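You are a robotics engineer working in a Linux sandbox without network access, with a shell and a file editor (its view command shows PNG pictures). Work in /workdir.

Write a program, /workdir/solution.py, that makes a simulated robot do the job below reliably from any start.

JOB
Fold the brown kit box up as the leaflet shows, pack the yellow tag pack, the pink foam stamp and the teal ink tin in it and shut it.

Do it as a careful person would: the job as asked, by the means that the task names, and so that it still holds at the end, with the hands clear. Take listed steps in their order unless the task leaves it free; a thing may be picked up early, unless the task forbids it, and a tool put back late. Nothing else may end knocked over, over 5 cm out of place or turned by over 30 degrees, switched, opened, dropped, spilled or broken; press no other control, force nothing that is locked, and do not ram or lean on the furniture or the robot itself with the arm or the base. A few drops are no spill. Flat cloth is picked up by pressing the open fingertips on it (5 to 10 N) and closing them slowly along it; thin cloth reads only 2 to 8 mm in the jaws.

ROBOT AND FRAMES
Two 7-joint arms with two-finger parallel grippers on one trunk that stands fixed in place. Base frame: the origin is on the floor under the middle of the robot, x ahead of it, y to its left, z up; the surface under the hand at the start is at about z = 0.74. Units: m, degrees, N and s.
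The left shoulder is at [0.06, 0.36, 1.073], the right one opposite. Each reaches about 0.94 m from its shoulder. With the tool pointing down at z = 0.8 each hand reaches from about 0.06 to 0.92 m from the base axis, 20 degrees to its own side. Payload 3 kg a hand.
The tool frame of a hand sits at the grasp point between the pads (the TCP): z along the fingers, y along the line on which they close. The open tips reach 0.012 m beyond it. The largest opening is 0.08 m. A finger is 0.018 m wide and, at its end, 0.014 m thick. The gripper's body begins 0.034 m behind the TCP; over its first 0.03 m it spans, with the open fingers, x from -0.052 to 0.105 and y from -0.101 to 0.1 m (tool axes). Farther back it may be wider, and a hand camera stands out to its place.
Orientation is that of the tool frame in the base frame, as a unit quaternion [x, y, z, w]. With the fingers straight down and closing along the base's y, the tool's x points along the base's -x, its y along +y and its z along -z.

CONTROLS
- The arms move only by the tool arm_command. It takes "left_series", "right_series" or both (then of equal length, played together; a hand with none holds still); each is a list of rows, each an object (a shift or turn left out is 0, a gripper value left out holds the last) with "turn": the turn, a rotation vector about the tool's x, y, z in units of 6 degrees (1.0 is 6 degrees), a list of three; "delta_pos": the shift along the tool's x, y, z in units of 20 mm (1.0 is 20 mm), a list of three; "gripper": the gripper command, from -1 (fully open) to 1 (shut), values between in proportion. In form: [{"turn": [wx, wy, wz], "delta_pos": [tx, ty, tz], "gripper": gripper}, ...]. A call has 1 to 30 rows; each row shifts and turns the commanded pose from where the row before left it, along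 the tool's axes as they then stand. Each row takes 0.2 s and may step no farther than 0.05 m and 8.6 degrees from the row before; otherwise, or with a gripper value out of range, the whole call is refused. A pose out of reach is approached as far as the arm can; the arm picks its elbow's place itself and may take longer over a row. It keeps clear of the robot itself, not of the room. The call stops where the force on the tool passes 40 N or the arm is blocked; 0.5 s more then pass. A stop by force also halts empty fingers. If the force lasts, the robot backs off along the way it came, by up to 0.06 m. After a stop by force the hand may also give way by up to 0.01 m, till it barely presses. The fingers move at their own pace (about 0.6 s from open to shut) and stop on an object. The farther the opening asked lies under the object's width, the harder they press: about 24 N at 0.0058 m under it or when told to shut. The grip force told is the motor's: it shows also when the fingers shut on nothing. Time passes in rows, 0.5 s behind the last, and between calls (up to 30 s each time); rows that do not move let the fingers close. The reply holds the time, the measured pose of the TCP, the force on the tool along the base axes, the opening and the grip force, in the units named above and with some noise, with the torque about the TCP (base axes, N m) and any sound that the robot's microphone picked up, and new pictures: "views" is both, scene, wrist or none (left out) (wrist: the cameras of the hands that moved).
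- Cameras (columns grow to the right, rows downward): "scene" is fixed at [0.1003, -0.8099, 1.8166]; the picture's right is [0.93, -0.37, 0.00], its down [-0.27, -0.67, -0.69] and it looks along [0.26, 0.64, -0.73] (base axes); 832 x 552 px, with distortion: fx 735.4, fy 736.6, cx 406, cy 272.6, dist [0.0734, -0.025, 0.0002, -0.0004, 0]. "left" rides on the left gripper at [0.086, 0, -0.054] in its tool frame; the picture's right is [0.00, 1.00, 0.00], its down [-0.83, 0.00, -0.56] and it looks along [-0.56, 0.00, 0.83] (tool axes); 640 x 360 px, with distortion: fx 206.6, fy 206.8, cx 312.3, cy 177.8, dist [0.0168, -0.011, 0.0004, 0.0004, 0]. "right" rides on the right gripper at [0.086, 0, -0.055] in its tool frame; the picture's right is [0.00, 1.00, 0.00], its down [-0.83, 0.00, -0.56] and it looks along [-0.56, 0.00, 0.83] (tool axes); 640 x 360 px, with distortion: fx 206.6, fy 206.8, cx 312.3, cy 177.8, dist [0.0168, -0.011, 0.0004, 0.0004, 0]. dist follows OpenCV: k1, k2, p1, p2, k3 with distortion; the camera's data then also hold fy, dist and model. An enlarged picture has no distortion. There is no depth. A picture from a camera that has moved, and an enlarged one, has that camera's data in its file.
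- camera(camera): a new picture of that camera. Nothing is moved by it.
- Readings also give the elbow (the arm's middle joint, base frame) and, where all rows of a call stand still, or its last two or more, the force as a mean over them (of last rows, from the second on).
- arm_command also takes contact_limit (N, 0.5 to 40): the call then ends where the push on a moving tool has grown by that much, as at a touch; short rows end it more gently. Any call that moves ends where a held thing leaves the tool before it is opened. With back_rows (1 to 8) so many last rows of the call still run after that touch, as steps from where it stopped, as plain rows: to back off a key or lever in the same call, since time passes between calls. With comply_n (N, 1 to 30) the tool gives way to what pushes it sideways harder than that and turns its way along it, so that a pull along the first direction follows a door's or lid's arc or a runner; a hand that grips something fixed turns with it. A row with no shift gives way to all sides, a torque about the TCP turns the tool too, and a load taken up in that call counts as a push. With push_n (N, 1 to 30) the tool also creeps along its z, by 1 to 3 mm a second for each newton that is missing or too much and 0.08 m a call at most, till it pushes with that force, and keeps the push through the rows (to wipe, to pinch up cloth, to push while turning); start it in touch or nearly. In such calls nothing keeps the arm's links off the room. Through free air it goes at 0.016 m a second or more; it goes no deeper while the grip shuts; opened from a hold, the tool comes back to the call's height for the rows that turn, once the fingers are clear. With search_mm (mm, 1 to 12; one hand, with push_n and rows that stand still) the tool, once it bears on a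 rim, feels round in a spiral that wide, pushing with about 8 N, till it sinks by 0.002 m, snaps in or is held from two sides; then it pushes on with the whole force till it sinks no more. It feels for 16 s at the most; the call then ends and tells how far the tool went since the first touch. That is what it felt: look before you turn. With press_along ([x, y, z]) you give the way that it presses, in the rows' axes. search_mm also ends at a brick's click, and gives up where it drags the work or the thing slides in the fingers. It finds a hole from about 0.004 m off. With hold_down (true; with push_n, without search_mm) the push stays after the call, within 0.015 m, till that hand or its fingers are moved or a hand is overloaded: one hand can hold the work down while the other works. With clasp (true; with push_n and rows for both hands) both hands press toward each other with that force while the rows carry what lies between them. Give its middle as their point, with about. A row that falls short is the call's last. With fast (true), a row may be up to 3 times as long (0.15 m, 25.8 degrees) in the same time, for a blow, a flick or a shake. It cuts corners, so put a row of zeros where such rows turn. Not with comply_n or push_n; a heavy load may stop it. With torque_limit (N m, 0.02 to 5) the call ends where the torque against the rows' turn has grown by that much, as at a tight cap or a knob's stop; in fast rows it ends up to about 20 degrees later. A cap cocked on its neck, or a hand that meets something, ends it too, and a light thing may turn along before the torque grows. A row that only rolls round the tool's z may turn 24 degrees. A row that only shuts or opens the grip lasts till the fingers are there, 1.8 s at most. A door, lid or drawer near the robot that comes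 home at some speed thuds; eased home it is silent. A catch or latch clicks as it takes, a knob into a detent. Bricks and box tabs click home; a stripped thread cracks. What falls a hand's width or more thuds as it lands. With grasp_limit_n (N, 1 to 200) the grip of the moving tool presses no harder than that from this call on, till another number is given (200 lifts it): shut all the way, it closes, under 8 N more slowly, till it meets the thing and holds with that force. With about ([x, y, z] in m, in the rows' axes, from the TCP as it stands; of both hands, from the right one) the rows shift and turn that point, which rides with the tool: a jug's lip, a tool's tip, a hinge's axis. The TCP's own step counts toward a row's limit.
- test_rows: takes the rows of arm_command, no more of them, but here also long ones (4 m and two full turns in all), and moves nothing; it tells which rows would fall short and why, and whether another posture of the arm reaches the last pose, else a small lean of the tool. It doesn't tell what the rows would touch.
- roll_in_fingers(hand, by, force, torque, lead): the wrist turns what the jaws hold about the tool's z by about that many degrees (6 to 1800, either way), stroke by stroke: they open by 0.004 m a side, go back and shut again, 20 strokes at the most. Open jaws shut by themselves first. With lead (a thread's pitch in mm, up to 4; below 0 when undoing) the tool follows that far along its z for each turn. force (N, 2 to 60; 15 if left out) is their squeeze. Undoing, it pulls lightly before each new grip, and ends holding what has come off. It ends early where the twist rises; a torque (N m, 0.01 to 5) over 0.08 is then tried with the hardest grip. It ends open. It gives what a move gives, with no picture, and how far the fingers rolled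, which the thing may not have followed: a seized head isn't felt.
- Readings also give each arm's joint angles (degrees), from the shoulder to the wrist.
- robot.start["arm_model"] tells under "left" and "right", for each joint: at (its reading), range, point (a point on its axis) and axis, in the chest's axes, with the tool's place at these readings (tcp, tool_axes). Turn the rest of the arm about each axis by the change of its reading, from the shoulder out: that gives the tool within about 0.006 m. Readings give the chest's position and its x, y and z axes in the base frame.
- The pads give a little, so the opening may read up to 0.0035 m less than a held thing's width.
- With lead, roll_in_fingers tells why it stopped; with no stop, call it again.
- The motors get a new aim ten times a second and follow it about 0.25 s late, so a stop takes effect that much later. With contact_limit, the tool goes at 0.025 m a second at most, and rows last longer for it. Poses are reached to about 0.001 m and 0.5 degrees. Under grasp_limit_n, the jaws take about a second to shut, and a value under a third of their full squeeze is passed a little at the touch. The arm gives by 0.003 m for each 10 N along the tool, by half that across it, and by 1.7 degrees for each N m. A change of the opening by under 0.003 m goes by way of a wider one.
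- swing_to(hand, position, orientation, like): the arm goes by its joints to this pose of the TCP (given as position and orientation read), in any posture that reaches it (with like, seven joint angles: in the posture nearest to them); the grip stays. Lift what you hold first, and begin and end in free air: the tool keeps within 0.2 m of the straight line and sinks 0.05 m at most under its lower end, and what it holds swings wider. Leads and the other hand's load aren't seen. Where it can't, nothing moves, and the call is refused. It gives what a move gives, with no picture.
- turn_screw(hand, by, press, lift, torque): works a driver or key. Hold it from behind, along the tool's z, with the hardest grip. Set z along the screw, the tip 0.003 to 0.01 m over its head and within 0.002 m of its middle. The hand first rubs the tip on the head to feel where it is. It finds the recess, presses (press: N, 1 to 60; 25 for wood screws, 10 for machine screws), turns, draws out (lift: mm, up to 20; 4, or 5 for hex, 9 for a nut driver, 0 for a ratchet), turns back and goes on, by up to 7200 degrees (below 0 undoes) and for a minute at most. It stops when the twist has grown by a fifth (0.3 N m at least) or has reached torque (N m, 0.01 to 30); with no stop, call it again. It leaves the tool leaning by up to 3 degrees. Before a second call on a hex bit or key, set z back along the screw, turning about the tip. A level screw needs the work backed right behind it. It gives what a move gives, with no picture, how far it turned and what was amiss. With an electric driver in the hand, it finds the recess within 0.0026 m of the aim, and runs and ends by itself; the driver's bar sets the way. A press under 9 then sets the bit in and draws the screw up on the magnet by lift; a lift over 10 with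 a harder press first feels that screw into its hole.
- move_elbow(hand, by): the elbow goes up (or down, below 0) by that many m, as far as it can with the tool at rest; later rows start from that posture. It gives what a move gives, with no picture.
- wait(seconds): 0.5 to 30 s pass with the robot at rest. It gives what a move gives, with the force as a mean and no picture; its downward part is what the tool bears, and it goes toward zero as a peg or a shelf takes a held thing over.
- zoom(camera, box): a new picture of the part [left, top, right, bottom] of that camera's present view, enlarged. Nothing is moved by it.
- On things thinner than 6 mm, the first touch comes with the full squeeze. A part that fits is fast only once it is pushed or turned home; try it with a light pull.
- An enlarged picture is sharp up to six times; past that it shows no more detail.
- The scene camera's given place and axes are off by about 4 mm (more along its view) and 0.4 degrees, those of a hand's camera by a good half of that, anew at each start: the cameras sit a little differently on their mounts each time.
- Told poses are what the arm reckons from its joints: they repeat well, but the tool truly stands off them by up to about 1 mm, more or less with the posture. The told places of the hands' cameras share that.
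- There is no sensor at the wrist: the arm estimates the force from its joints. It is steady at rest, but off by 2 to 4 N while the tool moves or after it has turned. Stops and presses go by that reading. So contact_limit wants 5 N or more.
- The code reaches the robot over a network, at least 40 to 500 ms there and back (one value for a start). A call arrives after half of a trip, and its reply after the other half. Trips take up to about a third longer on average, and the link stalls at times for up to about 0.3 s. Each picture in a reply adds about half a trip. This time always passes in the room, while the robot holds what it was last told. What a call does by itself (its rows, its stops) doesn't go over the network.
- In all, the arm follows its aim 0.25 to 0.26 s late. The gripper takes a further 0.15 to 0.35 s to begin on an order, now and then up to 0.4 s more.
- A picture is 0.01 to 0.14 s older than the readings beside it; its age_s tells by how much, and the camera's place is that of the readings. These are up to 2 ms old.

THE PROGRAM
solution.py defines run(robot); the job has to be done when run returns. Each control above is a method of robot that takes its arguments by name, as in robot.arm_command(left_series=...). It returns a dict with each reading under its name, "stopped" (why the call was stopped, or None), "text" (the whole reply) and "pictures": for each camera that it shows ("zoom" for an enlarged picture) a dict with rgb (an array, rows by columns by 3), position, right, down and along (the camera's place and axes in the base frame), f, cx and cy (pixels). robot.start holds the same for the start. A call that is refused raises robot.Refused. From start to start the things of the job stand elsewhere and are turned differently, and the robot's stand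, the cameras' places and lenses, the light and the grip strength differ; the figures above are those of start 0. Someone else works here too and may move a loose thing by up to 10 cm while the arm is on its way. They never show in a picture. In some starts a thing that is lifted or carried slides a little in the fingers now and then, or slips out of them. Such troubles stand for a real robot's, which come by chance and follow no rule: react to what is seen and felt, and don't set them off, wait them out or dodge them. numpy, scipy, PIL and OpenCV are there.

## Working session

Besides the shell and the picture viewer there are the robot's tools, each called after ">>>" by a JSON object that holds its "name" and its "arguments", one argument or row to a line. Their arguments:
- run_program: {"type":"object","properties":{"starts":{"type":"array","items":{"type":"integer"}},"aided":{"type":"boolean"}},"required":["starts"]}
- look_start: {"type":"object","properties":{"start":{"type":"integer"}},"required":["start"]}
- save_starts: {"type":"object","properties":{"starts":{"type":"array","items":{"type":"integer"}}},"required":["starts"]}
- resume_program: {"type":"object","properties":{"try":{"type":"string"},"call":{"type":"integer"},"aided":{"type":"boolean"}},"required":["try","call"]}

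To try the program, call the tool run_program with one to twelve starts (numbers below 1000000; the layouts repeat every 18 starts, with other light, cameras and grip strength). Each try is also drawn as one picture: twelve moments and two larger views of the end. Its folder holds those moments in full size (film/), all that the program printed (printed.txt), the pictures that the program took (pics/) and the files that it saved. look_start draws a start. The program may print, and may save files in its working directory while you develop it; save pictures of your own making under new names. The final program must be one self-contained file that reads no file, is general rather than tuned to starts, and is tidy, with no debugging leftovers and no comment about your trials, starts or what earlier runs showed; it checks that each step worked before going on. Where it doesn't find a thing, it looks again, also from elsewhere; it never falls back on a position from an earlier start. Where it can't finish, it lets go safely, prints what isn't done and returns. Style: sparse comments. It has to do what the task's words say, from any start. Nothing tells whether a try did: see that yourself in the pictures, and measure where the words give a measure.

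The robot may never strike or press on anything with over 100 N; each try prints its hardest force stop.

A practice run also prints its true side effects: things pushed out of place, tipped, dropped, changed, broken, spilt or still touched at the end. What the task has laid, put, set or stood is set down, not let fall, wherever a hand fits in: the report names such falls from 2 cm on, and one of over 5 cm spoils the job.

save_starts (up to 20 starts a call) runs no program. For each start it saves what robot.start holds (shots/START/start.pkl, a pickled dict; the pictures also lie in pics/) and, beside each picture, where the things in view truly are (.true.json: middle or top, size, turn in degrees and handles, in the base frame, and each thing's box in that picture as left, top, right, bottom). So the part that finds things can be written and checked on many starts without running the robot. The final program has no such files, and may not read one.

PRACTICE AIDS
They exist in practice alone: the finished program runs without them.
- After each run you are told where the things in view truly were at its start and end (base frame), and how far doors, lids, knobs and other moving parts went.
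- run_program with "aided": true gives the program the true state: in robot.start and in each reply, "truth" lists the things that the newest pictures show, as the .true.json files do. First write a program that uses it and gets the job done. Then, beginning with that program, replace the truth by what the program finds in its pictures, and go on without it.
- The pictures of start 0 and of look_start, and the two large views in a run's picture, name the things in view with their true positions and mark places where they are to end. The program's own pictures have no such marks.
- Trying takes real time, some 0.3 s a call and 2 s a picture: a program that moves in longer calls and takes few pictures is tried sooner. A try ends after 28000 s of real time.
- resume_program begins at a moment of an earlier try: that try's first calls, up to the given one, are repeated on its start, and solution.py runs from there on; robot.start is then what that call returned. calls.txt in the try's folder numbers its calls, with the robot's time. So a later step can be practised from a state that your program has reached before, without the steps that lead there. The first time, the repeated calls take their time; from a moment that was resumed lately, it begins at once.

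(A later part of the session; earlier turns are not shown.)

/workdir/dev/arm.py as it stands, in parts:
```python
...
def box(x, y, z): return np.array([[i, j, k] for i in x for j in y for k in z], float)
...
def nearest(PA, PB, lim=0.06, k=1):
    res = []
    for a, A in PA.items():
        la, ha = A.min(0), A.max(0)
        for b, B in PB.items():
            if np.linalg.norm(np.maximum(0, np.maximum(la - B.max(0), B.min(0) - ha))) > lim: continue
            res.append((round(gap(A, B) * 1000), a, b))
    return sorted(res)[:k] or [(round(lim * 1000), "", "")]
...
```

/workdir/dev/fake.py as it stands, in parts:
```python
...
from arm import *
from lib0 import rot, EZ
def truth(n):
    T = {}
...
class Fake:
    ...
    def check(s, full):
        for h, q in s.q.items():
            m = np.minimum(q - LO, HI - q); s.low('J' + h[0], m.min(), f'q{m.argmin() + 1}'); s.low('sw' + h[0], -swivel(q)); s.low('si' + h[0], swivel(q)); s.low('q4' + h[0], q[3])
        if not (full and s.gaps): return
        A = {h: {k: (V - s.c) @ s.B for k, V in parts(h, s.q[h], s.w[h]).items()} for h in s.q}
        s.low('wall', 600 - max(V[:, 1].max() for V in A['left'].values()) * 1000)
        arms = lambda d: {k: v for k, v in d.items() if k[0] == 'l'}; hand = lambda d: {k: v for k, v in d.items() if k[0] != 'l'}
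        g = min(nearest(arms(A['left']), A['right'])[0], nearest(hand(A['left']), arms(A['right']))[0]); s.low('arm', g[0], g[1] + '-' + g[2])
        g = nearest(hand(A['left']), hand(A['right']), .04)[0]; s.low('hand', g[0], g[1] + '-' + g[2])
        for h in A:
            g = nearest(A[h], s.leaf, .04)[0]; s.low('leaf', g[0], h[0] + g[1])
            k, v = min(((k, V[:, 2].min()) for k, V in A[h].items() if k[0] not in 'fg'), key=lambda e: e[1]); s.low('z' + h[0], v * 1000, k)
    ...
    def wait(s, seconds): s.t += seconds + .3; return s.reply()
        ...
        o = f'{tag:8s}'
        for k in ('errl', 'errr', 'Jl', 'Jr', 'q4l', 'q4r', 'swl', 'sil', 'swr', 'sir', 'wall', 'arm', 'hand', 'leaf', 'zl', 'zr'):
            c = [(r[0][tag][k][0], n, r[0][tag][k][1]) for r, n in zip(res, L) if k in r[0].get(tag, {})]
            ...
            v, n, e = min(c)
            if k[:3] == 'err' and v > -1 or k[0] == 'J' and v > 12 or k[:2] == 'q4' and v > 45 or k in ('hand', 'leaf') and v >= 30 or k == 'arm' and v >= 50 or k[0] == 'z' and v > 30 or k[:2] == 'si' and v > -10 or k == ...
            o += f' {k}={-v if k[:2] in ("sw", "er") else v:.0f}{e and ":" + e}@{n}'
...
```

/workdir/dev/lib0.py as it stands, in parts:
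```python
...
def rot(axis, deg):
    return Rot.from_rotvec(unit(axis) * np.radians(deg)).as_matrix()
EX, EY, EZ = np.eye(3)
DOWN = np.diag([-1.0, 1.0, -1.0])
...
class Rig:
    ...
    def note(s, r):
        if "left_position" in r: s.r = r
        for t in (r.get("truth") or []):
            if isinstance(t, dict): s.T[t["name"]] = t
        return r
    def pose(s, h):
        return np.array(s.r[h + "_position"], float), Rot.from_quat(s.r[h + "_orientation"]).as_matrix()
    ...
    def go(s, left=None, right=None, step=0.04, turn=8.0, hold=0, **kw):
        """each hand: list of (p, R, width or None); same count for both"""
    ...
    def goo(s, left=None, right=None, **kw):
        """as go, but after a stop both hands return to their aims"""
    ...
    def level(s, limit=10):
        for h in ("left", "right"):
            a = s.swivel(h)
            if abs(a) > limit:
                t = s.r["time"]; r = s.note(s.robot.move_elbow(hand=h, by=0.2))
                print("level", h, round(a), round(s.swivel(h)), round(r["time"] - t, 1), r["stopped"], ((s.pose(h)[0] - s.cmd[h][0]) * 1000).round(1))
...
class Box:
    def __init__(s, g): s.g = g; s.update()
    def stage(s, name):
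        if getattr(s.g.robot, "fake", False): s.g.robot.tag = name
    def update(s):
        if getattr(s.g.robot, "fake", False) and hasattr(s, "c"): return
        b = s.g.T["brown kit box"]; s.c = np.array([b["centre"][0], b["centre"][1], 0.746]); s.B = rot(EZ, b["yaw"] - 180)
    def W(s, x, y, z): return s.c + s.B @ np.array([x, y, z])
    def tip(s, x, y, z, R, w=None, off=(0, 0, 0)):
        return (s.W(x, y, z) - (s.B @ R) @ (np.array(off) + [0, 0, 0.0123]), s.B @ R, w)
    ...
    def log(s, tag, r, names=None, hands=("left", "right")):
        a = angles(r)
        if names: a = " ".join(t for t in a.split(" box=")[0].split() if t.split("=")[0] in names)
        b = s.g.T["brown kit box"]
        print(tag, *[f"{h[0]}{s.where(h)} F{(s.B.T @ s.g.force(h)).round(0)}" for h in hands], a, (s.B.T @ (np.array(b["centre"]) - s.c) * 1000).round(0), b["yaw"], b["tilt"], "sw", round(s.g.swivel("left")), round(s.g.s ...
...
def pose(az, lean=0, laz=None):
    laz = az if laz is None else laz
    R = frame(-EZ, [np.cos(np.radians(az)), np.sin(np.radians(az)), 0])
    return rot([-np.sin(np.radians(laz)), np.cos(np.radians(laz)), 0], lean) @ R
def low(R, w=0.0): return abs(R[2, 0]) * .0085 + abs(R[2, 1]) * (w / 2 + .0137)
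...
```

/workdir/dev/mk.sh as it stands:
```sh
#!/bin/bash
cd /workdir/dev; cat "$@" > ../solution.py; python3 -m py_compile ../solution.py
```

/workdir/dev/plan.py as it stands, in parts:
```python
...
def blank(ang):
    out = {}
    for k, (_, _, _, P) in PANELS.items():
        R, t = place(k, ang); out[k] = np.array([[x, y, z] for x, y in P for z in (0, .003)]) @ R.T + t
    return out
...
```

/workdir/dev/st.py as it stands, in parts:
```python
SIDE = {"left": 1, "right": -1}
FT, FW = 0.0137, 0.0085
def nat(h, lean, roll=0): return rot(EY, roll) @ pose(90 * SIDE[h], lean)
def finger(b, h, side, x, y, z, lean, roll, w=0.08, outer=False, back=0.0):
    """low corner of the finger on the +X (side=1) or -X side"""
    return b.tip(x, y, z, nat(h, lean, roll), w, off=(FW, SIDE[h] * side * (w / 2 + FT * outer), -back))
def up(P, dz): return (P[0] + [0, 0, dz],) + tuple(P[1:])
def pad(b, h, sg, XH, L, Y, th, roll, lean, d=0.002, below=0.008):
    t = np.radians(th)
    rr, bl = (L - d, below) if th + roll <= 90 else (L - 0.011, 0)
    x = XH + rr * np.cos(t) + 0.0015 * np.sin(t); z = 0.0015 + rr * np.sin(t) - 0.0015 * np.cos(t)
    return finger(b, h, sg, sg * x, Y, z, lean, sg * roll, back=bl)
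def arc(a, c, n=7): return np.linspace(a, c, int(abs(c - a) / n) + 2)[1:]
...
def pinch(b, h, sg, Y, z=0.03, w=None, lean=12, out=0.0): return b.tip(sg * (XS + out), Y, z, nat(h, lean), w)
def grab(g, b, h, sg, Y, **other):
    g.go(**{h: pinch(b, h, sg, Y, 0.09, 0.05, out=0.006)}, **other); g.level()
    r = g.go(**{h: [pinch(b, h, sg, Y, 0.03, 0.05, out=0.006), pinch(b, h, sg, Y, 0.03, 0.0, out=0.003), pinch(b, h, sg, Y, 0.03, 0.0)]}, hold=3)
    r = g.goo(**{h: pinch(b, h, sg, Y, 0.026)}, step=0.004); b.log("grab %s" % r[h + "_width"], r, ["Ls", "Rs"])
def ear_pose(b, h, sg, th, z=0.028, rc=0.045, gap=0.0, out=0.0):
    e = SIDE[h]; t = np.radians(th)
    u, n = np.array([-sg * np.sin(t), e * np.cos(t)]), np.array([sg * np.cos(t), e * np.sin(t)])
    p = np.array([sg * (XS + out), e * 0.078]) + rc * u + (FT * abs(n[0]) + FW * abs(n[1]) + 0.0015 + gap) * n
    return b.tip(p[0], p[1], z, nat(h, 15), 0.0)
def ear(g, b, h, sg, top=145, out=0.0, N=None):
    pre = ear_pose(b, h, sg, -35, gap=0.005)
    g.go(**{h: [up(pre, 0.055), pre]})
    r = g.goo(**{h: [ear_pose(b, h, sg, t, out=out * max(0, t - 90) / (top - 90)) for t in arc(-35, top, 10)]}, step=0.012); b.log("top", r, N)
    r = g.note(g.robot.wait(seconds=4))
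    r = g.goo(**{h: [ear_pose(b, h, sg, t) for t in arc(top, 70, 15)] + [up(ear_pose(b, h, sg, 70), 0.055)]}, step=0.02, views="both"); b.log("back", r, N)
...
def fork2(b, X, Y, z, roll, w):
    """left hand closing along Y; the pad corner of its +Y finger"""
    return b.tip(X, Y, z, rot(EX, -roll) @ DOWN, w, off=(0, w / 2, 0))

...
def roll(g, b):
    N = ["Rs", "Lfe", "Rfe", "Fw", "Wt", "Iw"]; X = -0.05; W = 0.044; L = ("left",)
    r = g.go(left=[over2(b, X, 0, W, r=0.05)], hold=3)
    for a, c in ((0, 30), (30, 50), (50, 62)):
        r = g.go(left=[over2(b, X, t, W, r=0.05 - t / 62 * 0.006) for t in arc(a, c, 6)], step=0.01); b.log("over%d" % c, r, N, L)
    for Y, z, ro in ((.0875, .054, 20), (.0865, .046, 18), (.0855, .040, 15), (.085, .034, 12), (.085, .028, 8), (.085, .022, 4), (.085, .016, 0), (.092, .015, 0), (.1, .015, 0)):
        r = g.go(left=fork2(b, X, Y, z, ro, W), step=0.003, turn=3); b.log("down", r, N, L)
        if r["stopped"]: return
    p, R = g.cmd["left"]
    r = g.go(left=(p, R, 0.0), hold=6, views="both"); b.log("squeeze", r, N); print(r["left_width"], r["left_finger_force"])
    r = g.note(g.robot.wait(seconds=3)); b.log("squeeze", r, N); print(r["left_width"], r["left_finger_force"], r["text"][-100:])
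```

```bash
cd /workdir/dev; python - <<'E'
import re
s = open('fake.py').read()
s = s.replace("from lib0 import rot, EZ", "from lib0 import rot, EZ\nimport plan")
s = s.replace("        for h in A:\n            g = nearest(A[h], s.leaf", """        if getattr(s, 'ang', None):
            off = s.B.T @ (s.box.c - s.c); P = {k: v + off for k, v in plan.blank(s.ang).items() if v[:, 2].max() > .004}
            for h in A:
                g = nearest({k: v for k, v in A[h].items() if k[0] != 'f'}, P, .03)[0]; s.low('box' + h[0], g[0], g[1] + '-' + g[2])
        for h in A:
            g = nearest(A[h], s.leaf""")
s = s.replace("'leaf', 'zl', 'zr')", "'leaf', 'boxl', 'boxr', 'zl', 'zr')").replace("or k == 'arm' and", "or k[:3] == 'box' and v >= 15 or k == 'arm' and")
open('fake.py', 'w').write(s)
s = open('lib0.py').read()
s = s.replace("""    def stage(s, name):
        if getattr(s.g.robot, "fake", False): s.g.robot.tag = name""", """    def stage(s, name, **ang):
        if getattr(s.g.robot, "fake", False):
            s.g.robot.tag = name; s.g.robot.box = s; s.g.robot.ang = {**getattr(s.g.robot, "ang", {}), **ang}""")
open('lib0.py', 'w').write(s)
s = open('st.py').read()
s = s.replace("def nat(h, lean, roll=0): return rot(EY, roll) @ pose(90 * SIDE[h], lean)", "def nat(h, lean, roll=0, twist=0): return rot(EZ, twist) @ rot(EY, roll) @ pose(90 * SIDE[h], lean)")
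s = s.replace("outer=False, back=0.0):\n    \"\"\"low corner", "outer=False, back=0.0, twist=0):\n    \"\"\"low corner").replace("nat(h, lean, roll), w, off=(FW, SIDE[h]", "nat(h, lean, roll, twist), w, off=(FW, SIDE[h]")
i = s.index("    for Y, z, ro in ((.0875")
s = s[:i] + '''    way = [fork2(b, X, Y, z, ro, W) for Y, z, ro in ((.0875, .054, 20), (.0865, .046, 18), (.0855, .040, 15), (.085, .034, 12), (.085, .028, 8), (.085, .022, 4), (.085, .016, 0), (.092, .015, 0), (.1, .015, 0), (.1, .008, 0))]
    r = g.go(left=way, step=0.003, turn=3); b.log("down", r, N, L)
    p, R = g.cmd["left"]
    r = g.go(left=(p, R, 0.0), hold=6)
    for i in range(5):
        r = g.note(g.robot.wait(seconds=2)); b.log("squeeze %s" % r["left_width"], r, N, L)
        if r["left_width"] < 0.0105: break
    g.go(left=(p, R, 0.024), hold=2)
    r = g.go(left=(p - [0, 0, .012], R), step=0.002, hold=4); b.log("palm", r, N, L)
    r = g.go(left=(p + [0, 0, .07], R))
def back_ears(g, b):
    N = ["Ls", "Rs", "Lbe", "Rbe"]
    g.go(right=[pinch(b, "right", 1, -0.04, 0.03, 0.03)], hold=1)
    g.go(right=[pinch(b, "right", 1, -0.04, 0.09, 0.03), up(ear_pose(b, "right", -1, -35, gap=0.005), 0.07)])
    b.update()
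    grab(g, b, "left", 1, 0.04)
    ear(g, b, "right", -1, out=0.003, N=N)
    ear(g, b, "right", 1, N=N)
def carry(g, b, h, dx, dy):
    p, R = g.cmd[h]; d = b.B @ [dx, dy, 0]
    r = g.go(**{h: [(p + [0, 0, 0.004], R), (p + d + [0, 0, 0.004], R)]}, step=0.015); b.c = b.c + d
    return r
def let_go(g, h, w=0.03, dz=0.065):
    p, R = g.cmd[h]
    g.go(**{h: (p, R, w)}, hold=1); g.go(**{h: (p + [0, 0, dz], R)})
XW, LW, WTOP = 0.0874, 0.0453, 168
def wings(g, b):
    N = ["Bw", "Lid", "Lw", "Rw"]
    far = np.clip((b.c[0] - 0.46) / 0.18, 0, 1)
    YP, LP, LL, RO, TW = -0.26, 22, 6, 20 - 4 * far, 22
    b.stage("farw")
    see = finger(b, "left", -1, -0.130, -0.198, -0.008, LL, -6.2, outer=True, twist=TW)
    pre = pad(b, "right", 1, XW, LW, YP, 16, RO - 5, LP, d=-0.010, below=0.009)
    g.go(left=up(see, 0.08), right=up(pre, 0.08)); g.level()
    g.go(left=up(see, 0.016), right=up(pre, 0.008))
    r = g.goo(left=see, right=pre, step=0.002, hold=1); b.log("seesaw", r, N)
    r = g.goo(right=pad(b, "right", 1, XW, LW, YP, 16, RO - 5, LP, d=0.003, below=0.009), step=0.003)
    pin = finger(b, "left", -1, -0.130, -0.198, -0.004, LL, 2, outer=True, twist=TW)
    r = g.goo(left=pin, step=0.002, turn=1.5, hold=1); b.log("hold", r, N)
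    r = g.goo(right=[pad(b, "right", 1, XW, LW, YP, t, RO, LP, d=0.003) for t in arc(16, 45)], step=0.004, turn=3); b.log("45", r, N)
    r = g.goo(right=[pad(b, "right", 1, XW, LW, YP, t, RO, LP) for t in arc(45, WTOP)], step=0.01); b.log("top", r, N)
    r = g.note(g.robot.wait(seconds=5))
    r = g.goo(right=[pad(b, "right", 1, XW, LW, YP, t, RO, LP) for t in arc(WTOP, 84, 12)], step=0.02); b.log("back", r, N)
    r = g.go(left=up(g.cmd["left"], 0.06), right=up(g.cmd["right"], 0.04), views="both")
    b.update(); b.stage("nearw", Lw=92)
    pin = finger(b, "left", -1, 0.0, -0.185, -0.009, LL, -14, outer=True, w=0.0, twist=0)
    pre = pad(b, "right", -1, XW, LW, YP, 0, 8, LP, d=-0.008, below=0.003)
    r = g.go(left=[up(pin, 0.07), up(pin, 0.015)], right=[up(pre, 0.08), up(pre, 0.008)])
    r = g.goo(left=pin, right=pre, step=0.002, hold=1); b.log("pin", r, N)
    r = g.goo(right=pad(b, "right", -1, XW, LW, YP, 0, 8, LP, d=0.003, below=0.003), step=0.002)
    r = g.goo(right=[pad(b, "right", -1, XW, LW, YP, t, k, LP, d=d, below=bl) for t, k, bl, d in ((5, 15, .004, .003), (10, 20, .005, .0025), (20, 20, .007, .0015), (30, 20, .008, .001), (45, 20, .008, .001))], step=0.004, turn=3); b.log("45", r, N)
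    r = g.goo(right=[pad(b, "right", -1, XW, LW, YP, t, 20, LP) for t in arc(45, WTOP)], step=0.01); b.log("top", r, N)
    r = g.note(g.robot.wait(seconds=5))
    r = g.goo(right=[pad(b, "right", -1, XW, LW, YP, t, 20, LP) for t in arc(WTOP, 84, 12)], step=0.02)
    r = g.go(left=up(g.cmd["left"], 0.08), right=up(g.cmd["right"], 0.05), views="both"); b.log("end", r, N)
'''
open('st.py', 'w').write(s)
E
cat > m.py <<'E'
def dry(robot):
    g = Rig(robot); b = Box(g); b.c = b.W(-.08, 0, 0)
    g.go(left=b.tip(-0.05, 0.076, 0.12, DOWN, 0.0), right=pinch(b, "right", 1, -0.04, 0.09)); g.level()
    b.stage("bears", Ls=90, Rs=90, Lfe=90, Rfe=90, Fw=90, Wt=90, Iw=90); back_ears(g, b)
    b.stage("carry", Lbe=85, Rbe=85); g.go(right=up(g.cmd["right"], .02)); carry(g, b, "left", 0, 0.08); let_go(g, "left")
    wings(g, b)
def run(robot):
    g = Rig(robot); b = Box(g)
    p, R = g.cmd["right"]; g.cmd["right"] = (p - [0, 0, .003], R)
    g.go(left=up(g.cmd["left"], 0.05))
    back_ears(g, b)
    carry(g, b, "left", 0, 0.08); let_go(g, "left"); b.update()
    wings(g, b)
E
./mk.sh lib0.py st.py m.py; time python fake.py; cat ../runs/034_start3/calls.txt | tail -5
```

```text
start    swl=7@11 swr=16@16 wall=-10@11 arm=4:l6-l5b@8 hand=16:body-body@2
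bears    Jr=4:q4@2 swl=27@16 swr=14@7 wall=53@11 arm=0:body-l5b@2 hand=16:body-body@2 boxl=0:g-1-Ls@2 boxr=0:g-1-Rbe@2
carry    swl=2@2 swr=5@11 wall=76@11 arm=31:l5b-l5b@4 boxl=0:g-1-Ls@2
farw     swl=3@7 swr=10@7 wall=86@11 arm=30:l6-l5b@16 hand=24:block-body@16 boxl=1:cam-Rs@2 zr=22:cam@16
nearw    errr=7@7 Jr=1:q5@7 swl=1@7 swr=48@14 arm=0:l6-l5b@2 hand=4:block-f-1@2 boxl=8:cam-Lbe@2 zl=13:body@7 zr=15:cam@8
time 96
75 171.2 s arm_command
76 173.0 s arm_command
77 174.7 s arm_command
78 176.5 s arm_command
79 177.4 s arm_command
real	0m10.934s
user	0m18.483s
sys	0m0.175s
```

```bash
cd /workdir/dev; sed -i "s/if k\[0\] != 'f'}, P, .03)/if k[0] not in 'fg'}, P, .03)/" fake.py; python fake.py 3; grep -n "def hand_parts" -A16 arm.py
```

```text
start    swl=4@3 swr=4@3 wall=72@3 arm=13:l6-l5b@3 hand=16:body-body@3
bears    swl=21@3 swr=7@3 arm=0:body-l5b@3 hand=16:body-body@3 boxl=11:body-Ls@3 boxr=12:body-Rs@3
carry    swl=2@3 swr=1@3 arm=38:l5b-l5b@3 boxl=11:body-Ls@3
farw     swl=0@3 swr=2@3 arm=36:l7-body@3 hand=25:block-f1@3 boxl=1:cam-Rs@3 zr=22:cam@3
nearw    Jr=5:q7@3 swl=-3@3 swr=6@3 arm=0:l6-l5b@3 hand=4:block-f-1@3 boxl=8:cam-Lbe@3 zl=13:body@3 zr=15:cam@3
time 96 {'left': array([ 55.7416,  40.3477,  -9.426 , 101.6063,  -2.7434,  25.0665, -36.1412]), 'right': array([   4.8796,    6.8477,   18.4531,  148.8817,   95.9232,   12.1258, -167.4841])}
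60:def hand_parts(w):
61-    P = {"body": np.r_[box((-.02, .02), (-.101, .101), (-.034, -.034)), box((-.026, .026), (-.101, .101), (-.085, -.045)), box((-.032, .032), (-.04, .04), (-.10, -.04))],
62-         "block": box((-.052, -.02), (-.016, .016), (-.078, -.038)),
63-         "cam": np.r_[box((.085, .113), (-.022, .022), (-.075, -.046)), box((.07, .07), (-.022, .022), (-.075, -.055))],
64-         "stalk": box((.02, .09), (-.008, .008), (-.10, -.075))}
65-    for s in (1, -1):
66-        P[f"f{s}"] = box((-.0087, .0087), (s * w / 2, s * (w / 2 + .0137)), (T0, T0 - .018))
67-        P[f"g{s}"] = np.r_[box((-.009, .009), (s * w / 2, s * (w / 2 + .0137)), (T0 - .018,)), box((-.0105, .0105), (s * w / 2, s * (w / 2 + .025)), (-.034,))]
68-    return P
69-LINKS = {2: {"l3": np.r_[cyl((0, 0, -.2), (0, 0, -.05), .056), cyl((.0825, .0, 0), (.0825, .11, 0), .056)]},
70-         3: {"l4": np.r_[cyl((0, 0, 0), (0, 0, .11), .056), cyl((-.0825, .08, 0), (-.0825, .125, 0), .056)]},
71-         4: {"l5a": np.r_[cyl((0, 0, -.26), (0, 0, -.21), .056), box((-.04, .04), (.03, .085), (-.13,))],
72-             "l5b": np.r_[box((-.035, .035), (.05, .085), (-.14,)), cyl((0, .05, 0), (0, .11, 0), .047), cyl((0, .11, 0), (0, .125, 0), .03)]},
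73-         5: {"l6": np.r_[cyl((0, 0, -.04), (0, 0, .052), .047), cyl((.088, -.05, 0), (.088, .08, 0), .044)]},
74-         6: {"l7": cyl((0, 0, .05), (0, 0, .107), .044)}}
75-def parts(h, q, w=0.0):
76-    F = fk(q); out = {}
```

```bash
cd /workdir/dev; python - <<'E'
s = open('st.py').read()
s = s.replace("YP, LP, LL, RO, TW = -0.26, 22, 6, 20 - 4 * far, 22", "YP, LP, LL, RO, TW = -0.26, 18, 6, 20 - 4 * far, 30")
s = s.replace("pin = finger(b, \"left\", -1, 0.0, -0.185, -0.009, LL, -14, outer=True, w=0.0, twist=0)", "LP = 8 + 6 * far; pin = finger(b, \"left\", -1, 0.022, -0.18, -0.009, 14, -14, outer=True, twist=-25)")
s = s.replace("""    g.go(right=[pinch(b, "right", 1, -0.04, 0.03, 0.03)], hold=1)
""", """    g.go(left=b.tip(0.03, 0.15, 0.11, nat("left", 12), 0.05))
    b.stage("bears1")
    g.go(right=[pinch(b, "right", 1, -0.04, 0.03, 0.03)], hold=1)
""")
s = s.replace("""    grab(g, b, "left", 1, 0.04)
    ear(g, b, "right", -1, out=0.003, N=N)
""", """    grab(g, b, "left", 1, 0.04); b.stage("bears2")
    ear(g, b, "right", -1, out=0.003, N=N); b.stage("bears3")
""")
open('st.py', 'w').write(s)
E
./mk.sh lib0.py st.py m.py; python fake.py 3;  python fake.py
```

```text
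start    swl=4@3 swr=4@3 wall=72@3 arm=13:l6-l5b@3 hand=16:body-body@3
bears    swl=12@3 swr=4@3 wall=73@3 arm=29:l6-l5b@3
bears1   swl=17@3 swr=5@3 wall=73@3 boxl=11:body-Ls@3
bears2   swl=1@3 swr=7@3 arm=16:l5b-l5b@3 boxl=11:body-Ls@3 boxr=12:body-Rs@3
bears3   swl=1@3 swr=4@3 arm=0:l5b-l5b@3 hand=16:block-block@3 boxl=11:body-Ls@3 boxr=12:body-Ls@3
carry    swl=2@3 swr=1@3 arm=38:l5b-l5b@3 boxl=11:body-Ls@3
farw     swl=-0@3 swr=1@3 arm=35:l6-l5b@3 boxl=14:cam-Rs@3 zr=28:body@3
nearw    Jr=0:q6@3 swl=9@3 swr=37@3 arm=0:l6-l5b@3 hand=0:block-body@3 boxl=0:cam-Lbe@3 zl=20:body@3 zr=26:body@3
time 98 {'left': array([ 33.4539,  45.4319,  11.314 ,  92.5112,   2.2805,  25.0634, -75.4437]), 'right': array([ -24.0537,   11.9635,   51.2628,  156.0154,   49.7094,   -9.2749, -120.7786])}
start    swl=7@11 swr=16@16 wall=-10@11 arm=4:l6-l5b@8 hand=16:body-body@2
bears    swl=21@16 swr=9@11 wall=7@11 arm=17:l6-l5b@8
bears1   Jr=4:q4@2 swl=25@16 swr=10@11 wall=7@11 boxl=11:body-Ls@2
bears2   Jr=6:q4@2 swl=11@7 swr=14@7 arm=0:l5b-l5b@2 boxl=11:body-Ls@2 boxr=12:body-Rs@2
bears3   swl=11@7 swr=8@7 arm=0:l5b-l5b@2 hand=16:block-block@2 boxl=11:body-Ls@2 boxr=12:body-Ls@2
carry    swl=11@7 swr=5@11 wall=76@11 arm=31:l5b-l5b@4 boxl=11:body-Ls@2
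farw     swl=8@7 sil=-10@11 swr=9@7 wall=86@11 arm=25:l6-l5b@8 hand=27:block-body@16 boxl=14:cam-Rs@2 zr=26:body@2
nearw    Jr=1:q7@2 swl=21@7 swr=38@11 sir=-14@7 arm=0:l6-l5b@2 hand=0:block-body@2 boxl=0:cam-Lbe@2 zl=20:body@7 zr=25:body@16
time 98
```

```bash
cd /workdir/dev; python - <<'E'
s = open('st.py').read()
i = s.index('    r = g.go(left=up(g.cmd["left"], 0.06), right=up(g.cmd["right"], 0.04), views="both")')
s = s[:i] + '''    b.update(); b.stage("nearw", Lw=92)
    pin = finger(b, "right", -1, 0.022, -0.275, -0.009, LP, -8, outer=True)
    r = g.go(right=[up(pin, 0.03), up(pin, 0.015)])
    r = g.goo(right=pin, step=0.002, hold=1); b.log("pin", r, N)
    YP = -0.195; LP = 5
    pre = pad(b, "left", -1, XW, LW, YP, 0, 8, 2, d=-0.008, below=0.003, twist=TW)
    r = g.go(left=[up(g.cmd["left"], 0.025), up(pre, 0.025), up(pre, 0.008)])
    r = g.goo(left=[pre, pad(b, "left", -1, XW, LW, YP, 0, 8, 2, d=0.003, below=0.003)], step=0.002)
    r = g.goo(left=[pad(b, "left", -1, XW, LW, YP, t, k, 2, d=d, below=bl) for t, k, bl, d in ((5, 15, .004, .003), (10, 20, .005, .0025), (20, 20, .007, .0015), (30, 20, .008, .001), (45, 20, .008, .001))], step=0.004, turn=3); b.log("45", r, N)
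    r = g.goo(left=[pad(b, "left", -1, XW, LW, YP, t, 20, LP) for t in arc(45, WTOP)], step=0.01); b.log("top", r, N)
    r = g.note(g.robot.wait(seconds=5))
    r = g.goo(left=[pad(b, "left", -1, XW, LW, YP, t, 20, LP) for t in arc(WTOP, 84, 12)], step=0.02)
    r = g.go(left=up(g.cmd["left"], 0.04), right=up(g.cmd["right"], 0.08), views="both"); b.log("end", r, N)
'''
s = s.replace(", twist=TW)\n    r = g.go(left=[up(g.cmd", ")\n    r = g.go(left=[up(g.cmd")
s = s.replace('grab(g, b, "left", 1, 0.04)', 'grab(g, b, "left", 1, 0.05, lean=15)')
s = s.replace('''def grab(g, b, h, sg, Y, **other):
    g.go(**{h: pinch(b, h, sg, Y, 0.09, 0.05, out=0.006)}, **other); g.level()
    r = g.go(**{h: [pinch(b, h, sg, Y, 0.03, 0.05, out=0.006), pinch(b, h, sg, Y, 0.03, 0.0, out=0.003), pinch(b, h, sg, Y, 0.03, 0.0)]}, hold=3)
    r = g.goo(**{h: pinch(b, h, sg, Y, 0.026)}, step=0.004)''', '''def grab(g, b, h, sg, Y, lean=12, **other):
    P = lambda z, w, out=0.0: pinch(b, h, sg, Y, z, w, lean, out)
    g.go(**{h: P(0.09, 0.05, 0.006)}, **other); g.level()
    r = g.go(**{h: [P(0.03, 0.05, 0.006), P(0.03, 0.0, 0.003), P(0.03, 0.0)]}, hold=3)
    r = g.goo(**{h: P(0.026, None)}, step=0.004)''')
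s = s.replace("return b.tip(p[0], p[1], z, nat(h, 15), 0.0)", "return b.tip(p[0], p[1], z, nat(h, 15 if h == 'left' else 20), 0.0)")
open('st.py', 'w').write(s)
E
./mk.sh lib0.py st.py m.py; python fake.py 3;  python fake.py; grep -n "^LO\|^HI\|LO =" arm.py
```

```text
start    swl=4@3 swr=4@3 wall=72@3 arm=13:l6-l5b@3 hand=16:body-body@3
bears    swl=12@3 swr=4@3 wall=73@3 arm=29:l6-l5b@3
bears1   swl=18@3 swr=5@3 wall=73@3 boxl=8:body-Wt@3
bears2   swl=1@3 swr=8@3 arm=16:l5b-l5b@3 boxl=8:body-Wt@3 boxr=11:body-Rbe@3
bears3   swl=1@3 swr=6@3 arm=0:l5b-l5b@3 boxl=8:body-Wt@3 boxr=11:body-Lbe@3
carry    swl=2@3 swr=3@3 boxl=8:body-Wt@3
farw     swl=5@3 sil=-10@3 swr=3@3 arm=35:l6-l5b@3 boxl=14:cam-Rs@3 zr=28:body@3
nearw    swl=5@3 swr=8@3 arm=10:l6-l5b@3 hand=16:block-body@3 boxl=10:cam-Rbe@3 boxr=3:body-Lw@3 zl=28:body@3 zr=18:cam@3
time 101 {'left': array([ 55.8597,  33.6476,  -4.253 , 110.3209, -29.2871,  23.0995,  -9.4832]), 'right': array([   3.4164,   23.502 ,    9.8026,  128.1008,   35.9308,   21.8704, -114.9463])}
start    swl=7@11 swr=16@16 wall=-10@11 arm=4:l6-l5b@8 hand=16:body-body@2
bears    swl=21@16 swr=9@11 wall=7@11 arm=17:l6-l5b@8
bears1   Jr=5:q4@2 swl=26@16 swr=10@11 wall=7@11 boxl=8:body-Wt@2
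bears2   Jr=7:q4@2 swl=2@4 swr=29@7 arm=0:l5b-l5b@2 boxl=8:body-Wt@2 boxr=11:body-Rbe@2
bears3   swl=2@4 swr=12@7 arm=0:l5b-l5b@2 boxl=8:body-Wt@2 boxr=11:body-Lbe@2
carry    swl=3@2 swr=7@11 wall=74@11 arm=46:l5b-l5b@4 boxl=8:body-Wt@2
farw     swl=5@8 sil=-12@11 swr=8@7 wall=85@11 arm=25:l6-l5b@8 hand=27:block-body@16 boxl=14:cam-Rs@2 zr=26:body@2
nearw    swl=5@8 sil=-17@7 swr=17@7 arm=0:l6-l5b@7 hand=16:block-body@2 boxl=10:cam-Rbe@2 boxr=3:body-Lw@2 zl=28:body@7 zr=18:cam@11
time 99
10:LO = np.array([-164, -99, -164, 6, -164, -33, -209.]); HI = np.array([164, 99, 164, 174, 164, 179, 119.])
```

>>> {"name": "resume_program", "arguments": {
  "try": "034_start3",
  "call": 78,
  "aided": true
}}

```text
start 3: the program crashed; ended at 177 s after 1 calls; force stops 0; side effects: kit box left side is still touched; picture: runs/035_start3/film.png
truly, at the start (base frame, m): brown kit box middle [0.609, -0.034, 0.747], turned -177.0 degrees; yellow tag pack middle [0.66, 0.283, 0.755], turned 99.0 degrees; brown kit box inside top [0.609, -0.035, 0.749], turned -177.0 degrees; pink foam stamp middle [0.553, 0.217, 0.756], turned -99.0 degrees; teal ink tin middle [0.542, 0.294, 0.756], turned -83.0 degrees; brown kit box right side middle [0.491, -0.039, 0.747], turned to 0.0 degrees (shut 90.0, open 0.0); brown kit box right front ear middle [0.486, 0.068, 0.747], turned to -0.0 degrees (shut 90.0, open 0.0); brown kit box right back ear middle [0.496, -0.147, 0.747], turned to 0.0 degrees (shut 90.0, open 0.0); brown kit box inner wall middle [0.601, 0.134, 0.747], turned to -0.0 degrees (shut 90.0, open 0.0); brown kit box wall top middle [0.602, 0.104, 0.747], turned to -0.0 degrees (shut 90.0, open 0.0); brown kit box front wall middle [0.604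, 0.074, 0.747], turned to -0.0 degrees (shut 90.0, open 0.0); brown kit box back wall middle [0.614, -0.142, 0.747], turned to -0.0 degrees (shut 90.0, open 0.0); brown kit box right lid wing middle [0.512, -0.253, 0.747], turned to 0.0 degrees (shut 90.0, open 0.0); brown kit box left front ear middle [0.722, 0.079, 0.747], turned to -0.0 degrees (shut 90.0, open 0.0); brown kit box lid middle [0.619, -0.245, 0.747], turned to 0.0 degrees (shut 90.0, open 0.0); black work board middle [0.7, -0.051, 0.743], turned -87.0 degrees
truly, at the end (base frame, m): brown kit box middle [0.53, -0.037, 0.747], turned -177.0 degrees; yellow tag pack middle [0.66, 0.283, 0.755], turned 99.0 degrees; brown kit box inside top [0.53, -0.038, 0.749], turned -177.0 degrees; pink foam stamp middle [0.553, 0.217, 0.756], turned -99.0 degrees; teal ink tin middle [0.542, 0.294, 0.756], turned -83.0 degrees; brown kit box left side middle [0.621, -0.032, 0.774], turned to 90.6 degrees (shut 90.0, open 0.0); brown kit box wall top middle [0.526, 0.042, 0.801], turned to 90.1 degrees (shut 90.0, open 0.0); brown kit box right front ear middle [0.463, 0.038, 0.774], turned to 89.6 degrees (shut 90.0, open 0.0); brown kit box left back ear middle [0.632, -0.138, 0.774], turned to -11.6 degrees (shut 90.0, open 0.0); brown kit box inner wall middle [0.526, 0.038, 0.774], turned to 89.2 degrees (shut 90.0, open 0.0); brown kit box front wall middle [0.525, 0.045, 0.774], turned to 89.5 degrees (shut 90.0, open 0.0); black work board middle [0.7, -0.051, 0.743], turned -87.0 degrees; brown kit box right side middle [0.438, -0.041, 0.774], turned to 89.3 degrees (shut 90.0, open 0.0); brown kit box back wall middle [0.535, -0.145, 0.747], turned to 0.1 degrees (shut 90.0, open 0.0); brown kit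 box left front ear middle [0.587, 0.045, 0.774], turned to 89.6 degrees (shut 90.0, open 0.0); brown kit box left lid wing middle [0.648, -0.245, 0.748], turned to 0.1 degrees (shut 90.0, open 0.0)
truly, parts that move: brown kit box right side turns from 90 (shut) to 0 (open) degrees: 0 at the start, 0 to 89.3 on the way, 89.3 at the end; brown kit box right front ear turns from 90 (shut) to 0 (open) degrees: -0 at the start, -0 to 90.8 on the way, 89.6 at the end; brown kit box right back ear turns from 90 (shut) to 0 (open) degrees: 0 at the start, 0 to 0 on the way, 0 at the end; brown kit box inner wall turns from 90 (shut) to 0 (open) degrees: -0 at the start, -0 to 102 on the way, 89.2 at the end; brown kit box wall top turns from 90 (shut) to 0 (open) degrees: -0 at the start, -0 to 90.1 on the way, 90.1 at the end; brown kit box front wall turns from 90 (shut) to 0 (open) degrees: -0 at the start, -0 to 90.5 on the way, 89.5 at the end; brown kit box back wall turns from 90 (shut) to 0 (open) degrees: -0 at the start, -0 to 0.1 on the way, 0.1 at the end; brown kit box right lid wing turns from 90 (shut) to 0 (open) degrees: 0 at the start, 0 to 0 on the way, 0 at the end
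TEXT  the arm would meet the other arm; short by 0.018 m and 0.0 degrees)']
Traceback (most recent call last):
  File "solution.py", line 324, in run
    g.go(left=up(g.cmd["left"], 0.05))
    ~~~~^^^^^^^^^^^^^^^^^^^^^^^^^^^^^^
  File "solution.py", line 58, in go
    if "short" in r["text"] and not r["stopped"]: raise RuntimeError("short")
                                                  ^^^^^^^^^^^^^^^^^^^^^^^^^^^
RuntimeError: short
```

```bash
cd /workdir/dev; sed -i 's/    g.go(left=up(g.cmd\["left"\], 0.05))/    g.go(left=[up(g.cmd["left"], 0.012), b.tip(-0.04, 0.14, 0.085, DOWN)])/' m.py; sed -i 's/    r = g.go(left=(p + \[0, 0, .07\], R))/    r = g.go(left=[b.tip(X, 0.078, 0.066, DOWN), b.tip(-0.04, 0.14, 0.085, DOWN)])/' st.py; ./mk.sh lib0.py st.py m.py
```

```text
(no output)
```

>>> {"name": "resume_program", "arguments": {
  "try": "034_start3",
  "call": 78,
  "aided": true
}}

```text
start 3: the program crashed; ended at 181 s after 2 calls; force stops 0; side effects: kit box left side is still touched; picture: runs/036_start3/film.png
truly, at the start (base frame, m): brown kit box middle [0.609, -0.034, 0.747], turned -177.0 degrees; yellow tag pack middle [0.66, 0.283, 0.755], turned 99.0 degrees; brown kit box inside top [0.609, -0.035, 0.749], turned -177.0 degrees; pink foam stamp middle [0.553, 0.217, 0.756], turned -99.0 degrees; teal ink tin middle [0.542, 0.294, 0.756], turned -83.0 degrees; brown kit box right side middle [0.491, -0.039, 0.747], turned to 0.0 degrees (shut 90.0, open 0.0); brown kit box right front ear middle [0.486, 0.068, 0.747], turned to -0.0 degrees (shut 90.0, open 0.0); brown kit box right back ear middle [0.496, -0.147, 0.747], turned to 0.0 degrees (shut 90.0, open 0.0); brown kit box inner wall middle [0.601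, 0.134, 0.747], turned to -0.0 degrees (shut 90.0, open 0.0); brown kit box wall top middle [0.602, 0.104, 0.747], turned to -0.0 degrees (shut 90.0, open 0.0); brown kit box front wall middle [0.604, 0.074, 0.747], turned to -0.0 degrees (shut 90.0, open 0.0); brown kit box back wall middle [0.614, -0.142, 0.747], turned to -0.0 degrees (shut 90.0, open 0.0); brown kit box right lid wing middle [0.512, -0.253, 0.747], turned to 0.0 degrees (shut 90.0, open 0.0); brown kit box left front ear middle [0.722, 0.079, 0.747], turned to -0.0 degrees (shut 90.0, open 0.0); brown kit box lid middle [0.619, -0.245, 0.747], turned to 0.0 degrees (shut 90.0, open 0.0); black work board middle [0.7, -0.051, 0.743], turned -87.0 degrees
truly, at the end (base frame, m): brown kit box middle [0.529, -0.037, 0.747], turned -177.0 degrees; yellow tag pack middle [0.66, 0.283, 0.755], turned 99.0 degrees; brown kit box inside top [0.53, -0.038, 0.749], turned -177.0 degrees; pink foam stamp middle [0.553, 0.217, 0.756], turned -99.0 degrees; teal ink tin middle [0.542, 0.294, 0.756], turned -83.0 degrees; brown kit box left side middle [0.621, -0.032, 0.774], turned to 90.6 degrees (shut 90.0, open 0.0); brown kit box left back ear middle [0.632, -0.138, 0.774], turned to -11.5 degrees (shut 90.0, open 0.0); black work board middle [0.7, -0.051, 0.743], turned -87.0 degrees; brown kit box wall top middle [0.525, 0.042, 0.801], turned to 90.1 degrees (shut 90.0, open 0.0); brown kit box back wall middle [0.535, -0.145, 0.747], turned to 0.1 degrees (shut 90.0, open 0.0); brown kit box front wall middle [0.525, 0.045, 0.774], turned to 89.5 degrees (shut 90.0, open 0.0); brown kit box left front ear middle [0.587, 0.045, 0.774], turned to 89.6 degrees (shut 90.0, open 0.0); brown kit box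 inner wall middle [0.526, 0.038, 0.774], turned to 89.1 degrees (shut 90.0, open 0.0); brown kit box right front ear middle [0.463, 0.038, 0.774], turned to 89.6 degrees (shut 90.0, open 0.0); brown kit box left lid wing middle [0.648, -0.245, 0.748], turned to 0.1 degrees (shut 90.0, open 0.0); brown kit box right side middle [0.438, -0.041, 0.774], turned to 89.3 degrees (shut 90.0, open 0.0)
truly, parts that move: brown kit box right side turns from 90 (shut) to 0 (open) degrees: 0 at the start, 0 to 89.3 on the way, 89.3 at the end; brown kit box right front ear turns from 90 (shut) to 0 (open) degrees: -0 at the start, -0 to 90.4 on the way, 89.6 at the end; brown kit box right back ear turns from 90 (shut) to 0 (open) degrees: 0 at the start, 0 to 0 on the way, 0 at the end; brown kit box inner wall turns from 90 (shut) to 0 (open) degrees: -0 at the start, -0 to 89.2 on the way, 89.1 at the end; brown kit box wall top turns from 90 (shut) to 0 (open) degrees: -0 at the start, -0 to 90.1 on the way, 90.1 at the end; brown kit box front wall turns from 90 (shut) to 0 (open) degrees: -0 at the start, -0 to 90.5 on the way, 89.5 at the end; brown kit box back wall turns from 90 (shut) to 0 (open) degrees: -0 at the start, -0 to 0.1 on the way, 0.1 at the end; brown kit box right lid wing turns from 90 (shut) to 0 (open) degrees: 0 at the start, 0 to 0 on the way, 0 at the end
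SHORT left 11 2
Traceback (most recent call last):
  File "solution.py", line 325, in run
    back_ears(g, b)
    ~~~~~~~~~^^^^^^
  File "solution.py", line 270, in back_ears
    b.stage("bears1")
    ~~~~~~~^^^^^^^^^^
  File "solution.py", line 111, in stage
    s.g.robot.tag = name; s.g.robot.box = s; s.g.robot.ang = {**getattr(s.g.robot, "ang", {}), **ang}
                                                             ^^^^^^^^^^^^^^^^^^^^^^^^^^^^^^^^^^^^^^^^
TypeError: 'function' object is not a mapping
```

```bash
cd /workdir/dev; sed -i 's/getattr(s.g.robot, "fake", False)/(getattr(s.g.robot, "fake", False) is True)/' lib0.py; ./mk.sh lib0.py st.py m.py; grep -n '"fake"' lib0.py
```

```text
110:        if (getattr(s.g.robot, "fake", False) is True):
113:        if (getattr(s.g.robot, "fake", False) is True) and hasattr(s, "c"): return
```

>>> {"name": "resume_program", "arguments": {
  "try": "034_start3",
  "call": 78,
  "aided": true
}}

```text
start 3: the program crashed; ended at 255 s after 33 calls; force stops 0; side effects: kit box lid is still touched; kit box right dust is still touched; picture: runs/037_start3/film.png
truly, at the start (base frame, m): brown kit box middle [0.609, -0.034, 0.747], turned -177.0 degrees; yellow tag pack middle [0.66, 0.283, 0.755], turned 99.0 degrees; brown kit box inside top [0.609, -0.035, 0.749], turned -177.0 degrees; pink foam stamp middle [0.553, 0.217, 0.756], turned -99.0 degrees; teal ink tin middle [0.542, 0.294, 0.756], turned -83.0 degrees; brown kit box right side middle [0.491, -0.039, 0.747], turned to 0.0 degrees (shut 90.0, open 0.0); brown kit box right front ear middle [0.486, 0.068, 0.747], turned to -0.0 degrees (shut 90.0, open 0.0); brown kit box right back ear middle [0.496, -0.147, 0.747],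 turned to 0.0 degrees (shut 90.0, open 0.0); brown kit box inner wall middle [0.601, 0.134, 0.747], turned to -0.0 degrees (shut 90.0, open 0.0); brown kit box wall top middle [0.602, 0.104, 0.747], turned to -0.0 degrees (shut 90.0, open 0.0); brown kit box front wall middle [0.604, 0.074, 0.747], turned to -0.0 degrees (shut 90.0, open 0.0); brown kit box back wall middle [0.614, -0.142, 0.747], turned to -0.0 degrees (shut 90.0, open 0.0); brown kit box right lid wing middle [0.512, -0.253, 0.747], turned to 0.0 degrees (shut 90.0, open 0.0); brown kit box left front ear middle [0.722, 0.079, 0.747], turned to -0.0 degrees (shut 90.0, open 0.0); brown kit box lid middle [0.619, -0.245, 0.747], turned to 0.0 degrees (shut 90.0, open 0.0); black work board middle [0.7, -0.051, 0.743], turned -87.0 degrees
truly, at the end (base frame, m): brown kit box middle [0.534, 0.04, 0.748], turned -178.0 degrees; yellow tag pack middle [0.66, 0.283, 0.755], turned 99.0 degrees; brown kit box inside top [0.534, 0.039, 0.749], turned -178.0 degrees; pink foam stamp middle [0.553, 0.217, 0.756], turned -99.0 degrees; teal ink tin middle [0.543, 0.294, 0.756], turned -83.0 degrees; brown kit box right lid wing middle [0.436, -0.177, 0.759], turned to 34.2 degrees (shut 90.0, open 0.0); brown kit box left lid wing middle [0.625, -0.172, 0.768], turned to 95.6 degrees (shut 90.0, open 0.0); brown kit box lid flap middle [0.543, -0.269, 0.747], turned to 0.4 degrees (shut 90.0, open 0.0); brown kit box lid middle [0.54, -0.171, 0.747], turned to -0.0 degrees (shut 90.0, open 0.0); brown kit box right back ear middle [0.474, -0.041, 0.774], turned to 86.6 degrees (shut 90.0, open 0.0); brown kit box back wall middle [0.537, -0.068, 0.748], turned to -0.0 degrees (shut 90.0, open 0.0);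 brown kit box left back ear middle [0.599, -0.041, 0.774], turned to 81.0 degrees (shut 90.0, open 0.0); black work board middle [0.7, -0.051, 0.743], turned -87.0 degrees; brown kit box right side middle [0.442, 0.038, 0.774], turned to 89.2 degrees (shut 90.0, open 0.0); brown kit box left side middle [0.625, 0.043, 0.774], turned to 90.1 degrees (shut 90.0, open 0.0); brown kit box right front ear middle [0.469, 0.117, 0.774], turned to 89.6 degrees (shut 90.0, open 0.0)
truly, parts that move: brown kit box right side turns from 90 (shut) to 0 (open) degrees: 0 at the start, 0 to 89.3 on the way, 89.2 at the end; brown kit box right front ear turns from 90 (shut) to 0 (open) degrees: -0 at the start, -0 to 90.4 on the way, 89.6 at the end; brown kit box right back ear turns from 90 (shut) to 0 (open) degrees: 0 at the start, -11.5 to 150.3 on the way, 86.6 at the end; brown kit box inner wall turns from 90 (shut) to 0 (open) degrees: -0 at the start, -0 to 89.2 on the way, 89.2 at the end; brown kit box wall top turns from 90 (shut) to 0 (open) degrees: -0 at the start, -0 to 90.1 on the way, 90 at the end; brown kit box front wall turns from 90 (shut) to 0 (open) degrees: -0 at the start, -0 to 90.5 on the way, 89.5 at the end; brown kit box back wall turns from 90 (shut) to 0 (open) degrees: -0 at the start, -0.1 to 0.1 on the way, -0 at the end; brown kit box right lid wing turns from 90 (shut) to 0 (open) degrees: 0 at the start, -9 to 34.2 on the way, 34.2 at the end
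SHORT left 11 2
grab 0.0025 l[92.7 50.3 30. ] F[-4. -0.  9.] r[-135.4 -102.6   99.9] F[-2.  1. -0.] Ls=90 Rs=89 [ 1. -0.  2.] -177.0 0 sw 10 0
top l[93.2 50.1 30.3] F[-3. -2.  8.] r[-55.5 -51.4  28.8] F[-1.  0.  1.] Ls=90 Rs=89 Lbe=-12 Rbe=150 [ 2. -0.  2.] -177.0 0 sw 11 7
back l[93.4 49.8 30.3] F[-3. -2.  8.] r[ -55.  -106.3   83.9] F[-0.  2.  1.] Ls=90 Rs=89 Rbe=87 [ 2. -1.  2.] -177.0 0 sw 11 3
top l[93.2 49.8 30.3] F[-2. -2.  9.] r[ 49.3 -51.8  28.6] F[-0.  1.  0.] Ls=90 Rs=89 Lbe=141 Rbe=87 [ 2. -0.  2.] -177.0 0 sw 11 9
back l[93.3 49.9 30.3] F[-2. -1.  9.] r[  52.1 -106.9   83.9] F[-2.  1. -0.] Ls=90 Lbe=81 Rbe=87 [ 2. -0.  2.] -177.0 0 sw 11 6
seesaw l[ -78.6 -179.2    4.1] F[-4.  2. 15.] r[  98.4 -249.4   19.4] F[-2.  1.  2.] Bw=-0 Lid=-0 Lw=0 Rw=-9 [-0. -1.  6.] -177.0 3 sw -2 5
hold l[ -78.9 -180.2    3.9] F[-10.   1.  21.] r[  88.8 -252.7   16.1] F[ 8. -3. -3.] Bw=-0 Lid=0 Lw=14 Rw=0 [ 1. -3.  2.] -178.0 0 sw 3 5
45 l[ -78.8 -180.2    3.8] F[-8.  2. 20.] r[  78.8 -252.5   39.9] F[ 5. -3. -0.] Bw=-0 Lid=0 Lw=44 Rw=0 [ 1. -3.  2.] -178.0 0 sw 3 5
top l[ -78.5 -180.7    4. ] F[-7.  1. 19.] r[  15.2 -252.4   28.5] F[-1.  1.  4.] Bw=-0 Lid=0 Lw=163 Rw=0 [ 2. -3.  1.] -178.0 0 sw 3 5
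back l[ -77.6 -180.8    3.8] F[-4. -0. 18.] r[  53.4 -252.9   51. ] F[-0.  1. -0.] Bw=-0 Lid=0 Lw=96 Rw=0 [ 4. -3.  2.] -178.0 0 sw 3 4
pin l[ -78.  -178.9    3.8] F[-2. -1. 18.] r[  72.1 -268.     9.5] F[-4.  2. 20.] Bw=-0 Lid=0 Lw=96 Rw=0 [0. 0. 1.] -178.0 0 sw 3 9
45 l[ -83.4 -203.    35.4] F[-9.  2. -0.] r[  73.5 -268.9    9.8] F[-0.  2. 19.] Bw=-0 Lid=-0 Lw=96 Rw=34 [ 4. -1.  2.] -178.0 0 sw -6 9
TEXT  the arm would meet the other arm; short by 0.005 m and 3.0 degrees)']
Traceback (most recent call last):
  File "solution.py", line 327, in run
    wings(g, b)
    ~~~~~^^^^^^
  File "solution.py", line 311, in wings
    r = g.goo(left=[pad(b, "left", -1, XW, LW, YP, t, 20, LP) for t in arc(45, WTOP)], step=0.01); b.log("top", r, N)
  File "solution.py", line 73, in goo
    r = s.go(left=left, right=right, **kw)
  File "solution.py", line 58, in go
    if "short" in r["text"] and not r["stopped"]: raise RuntimeError("short")
                                                  ^^^^^^^^^^^^^^^^^^^^^^^^^^^
RuntimeError: short
```

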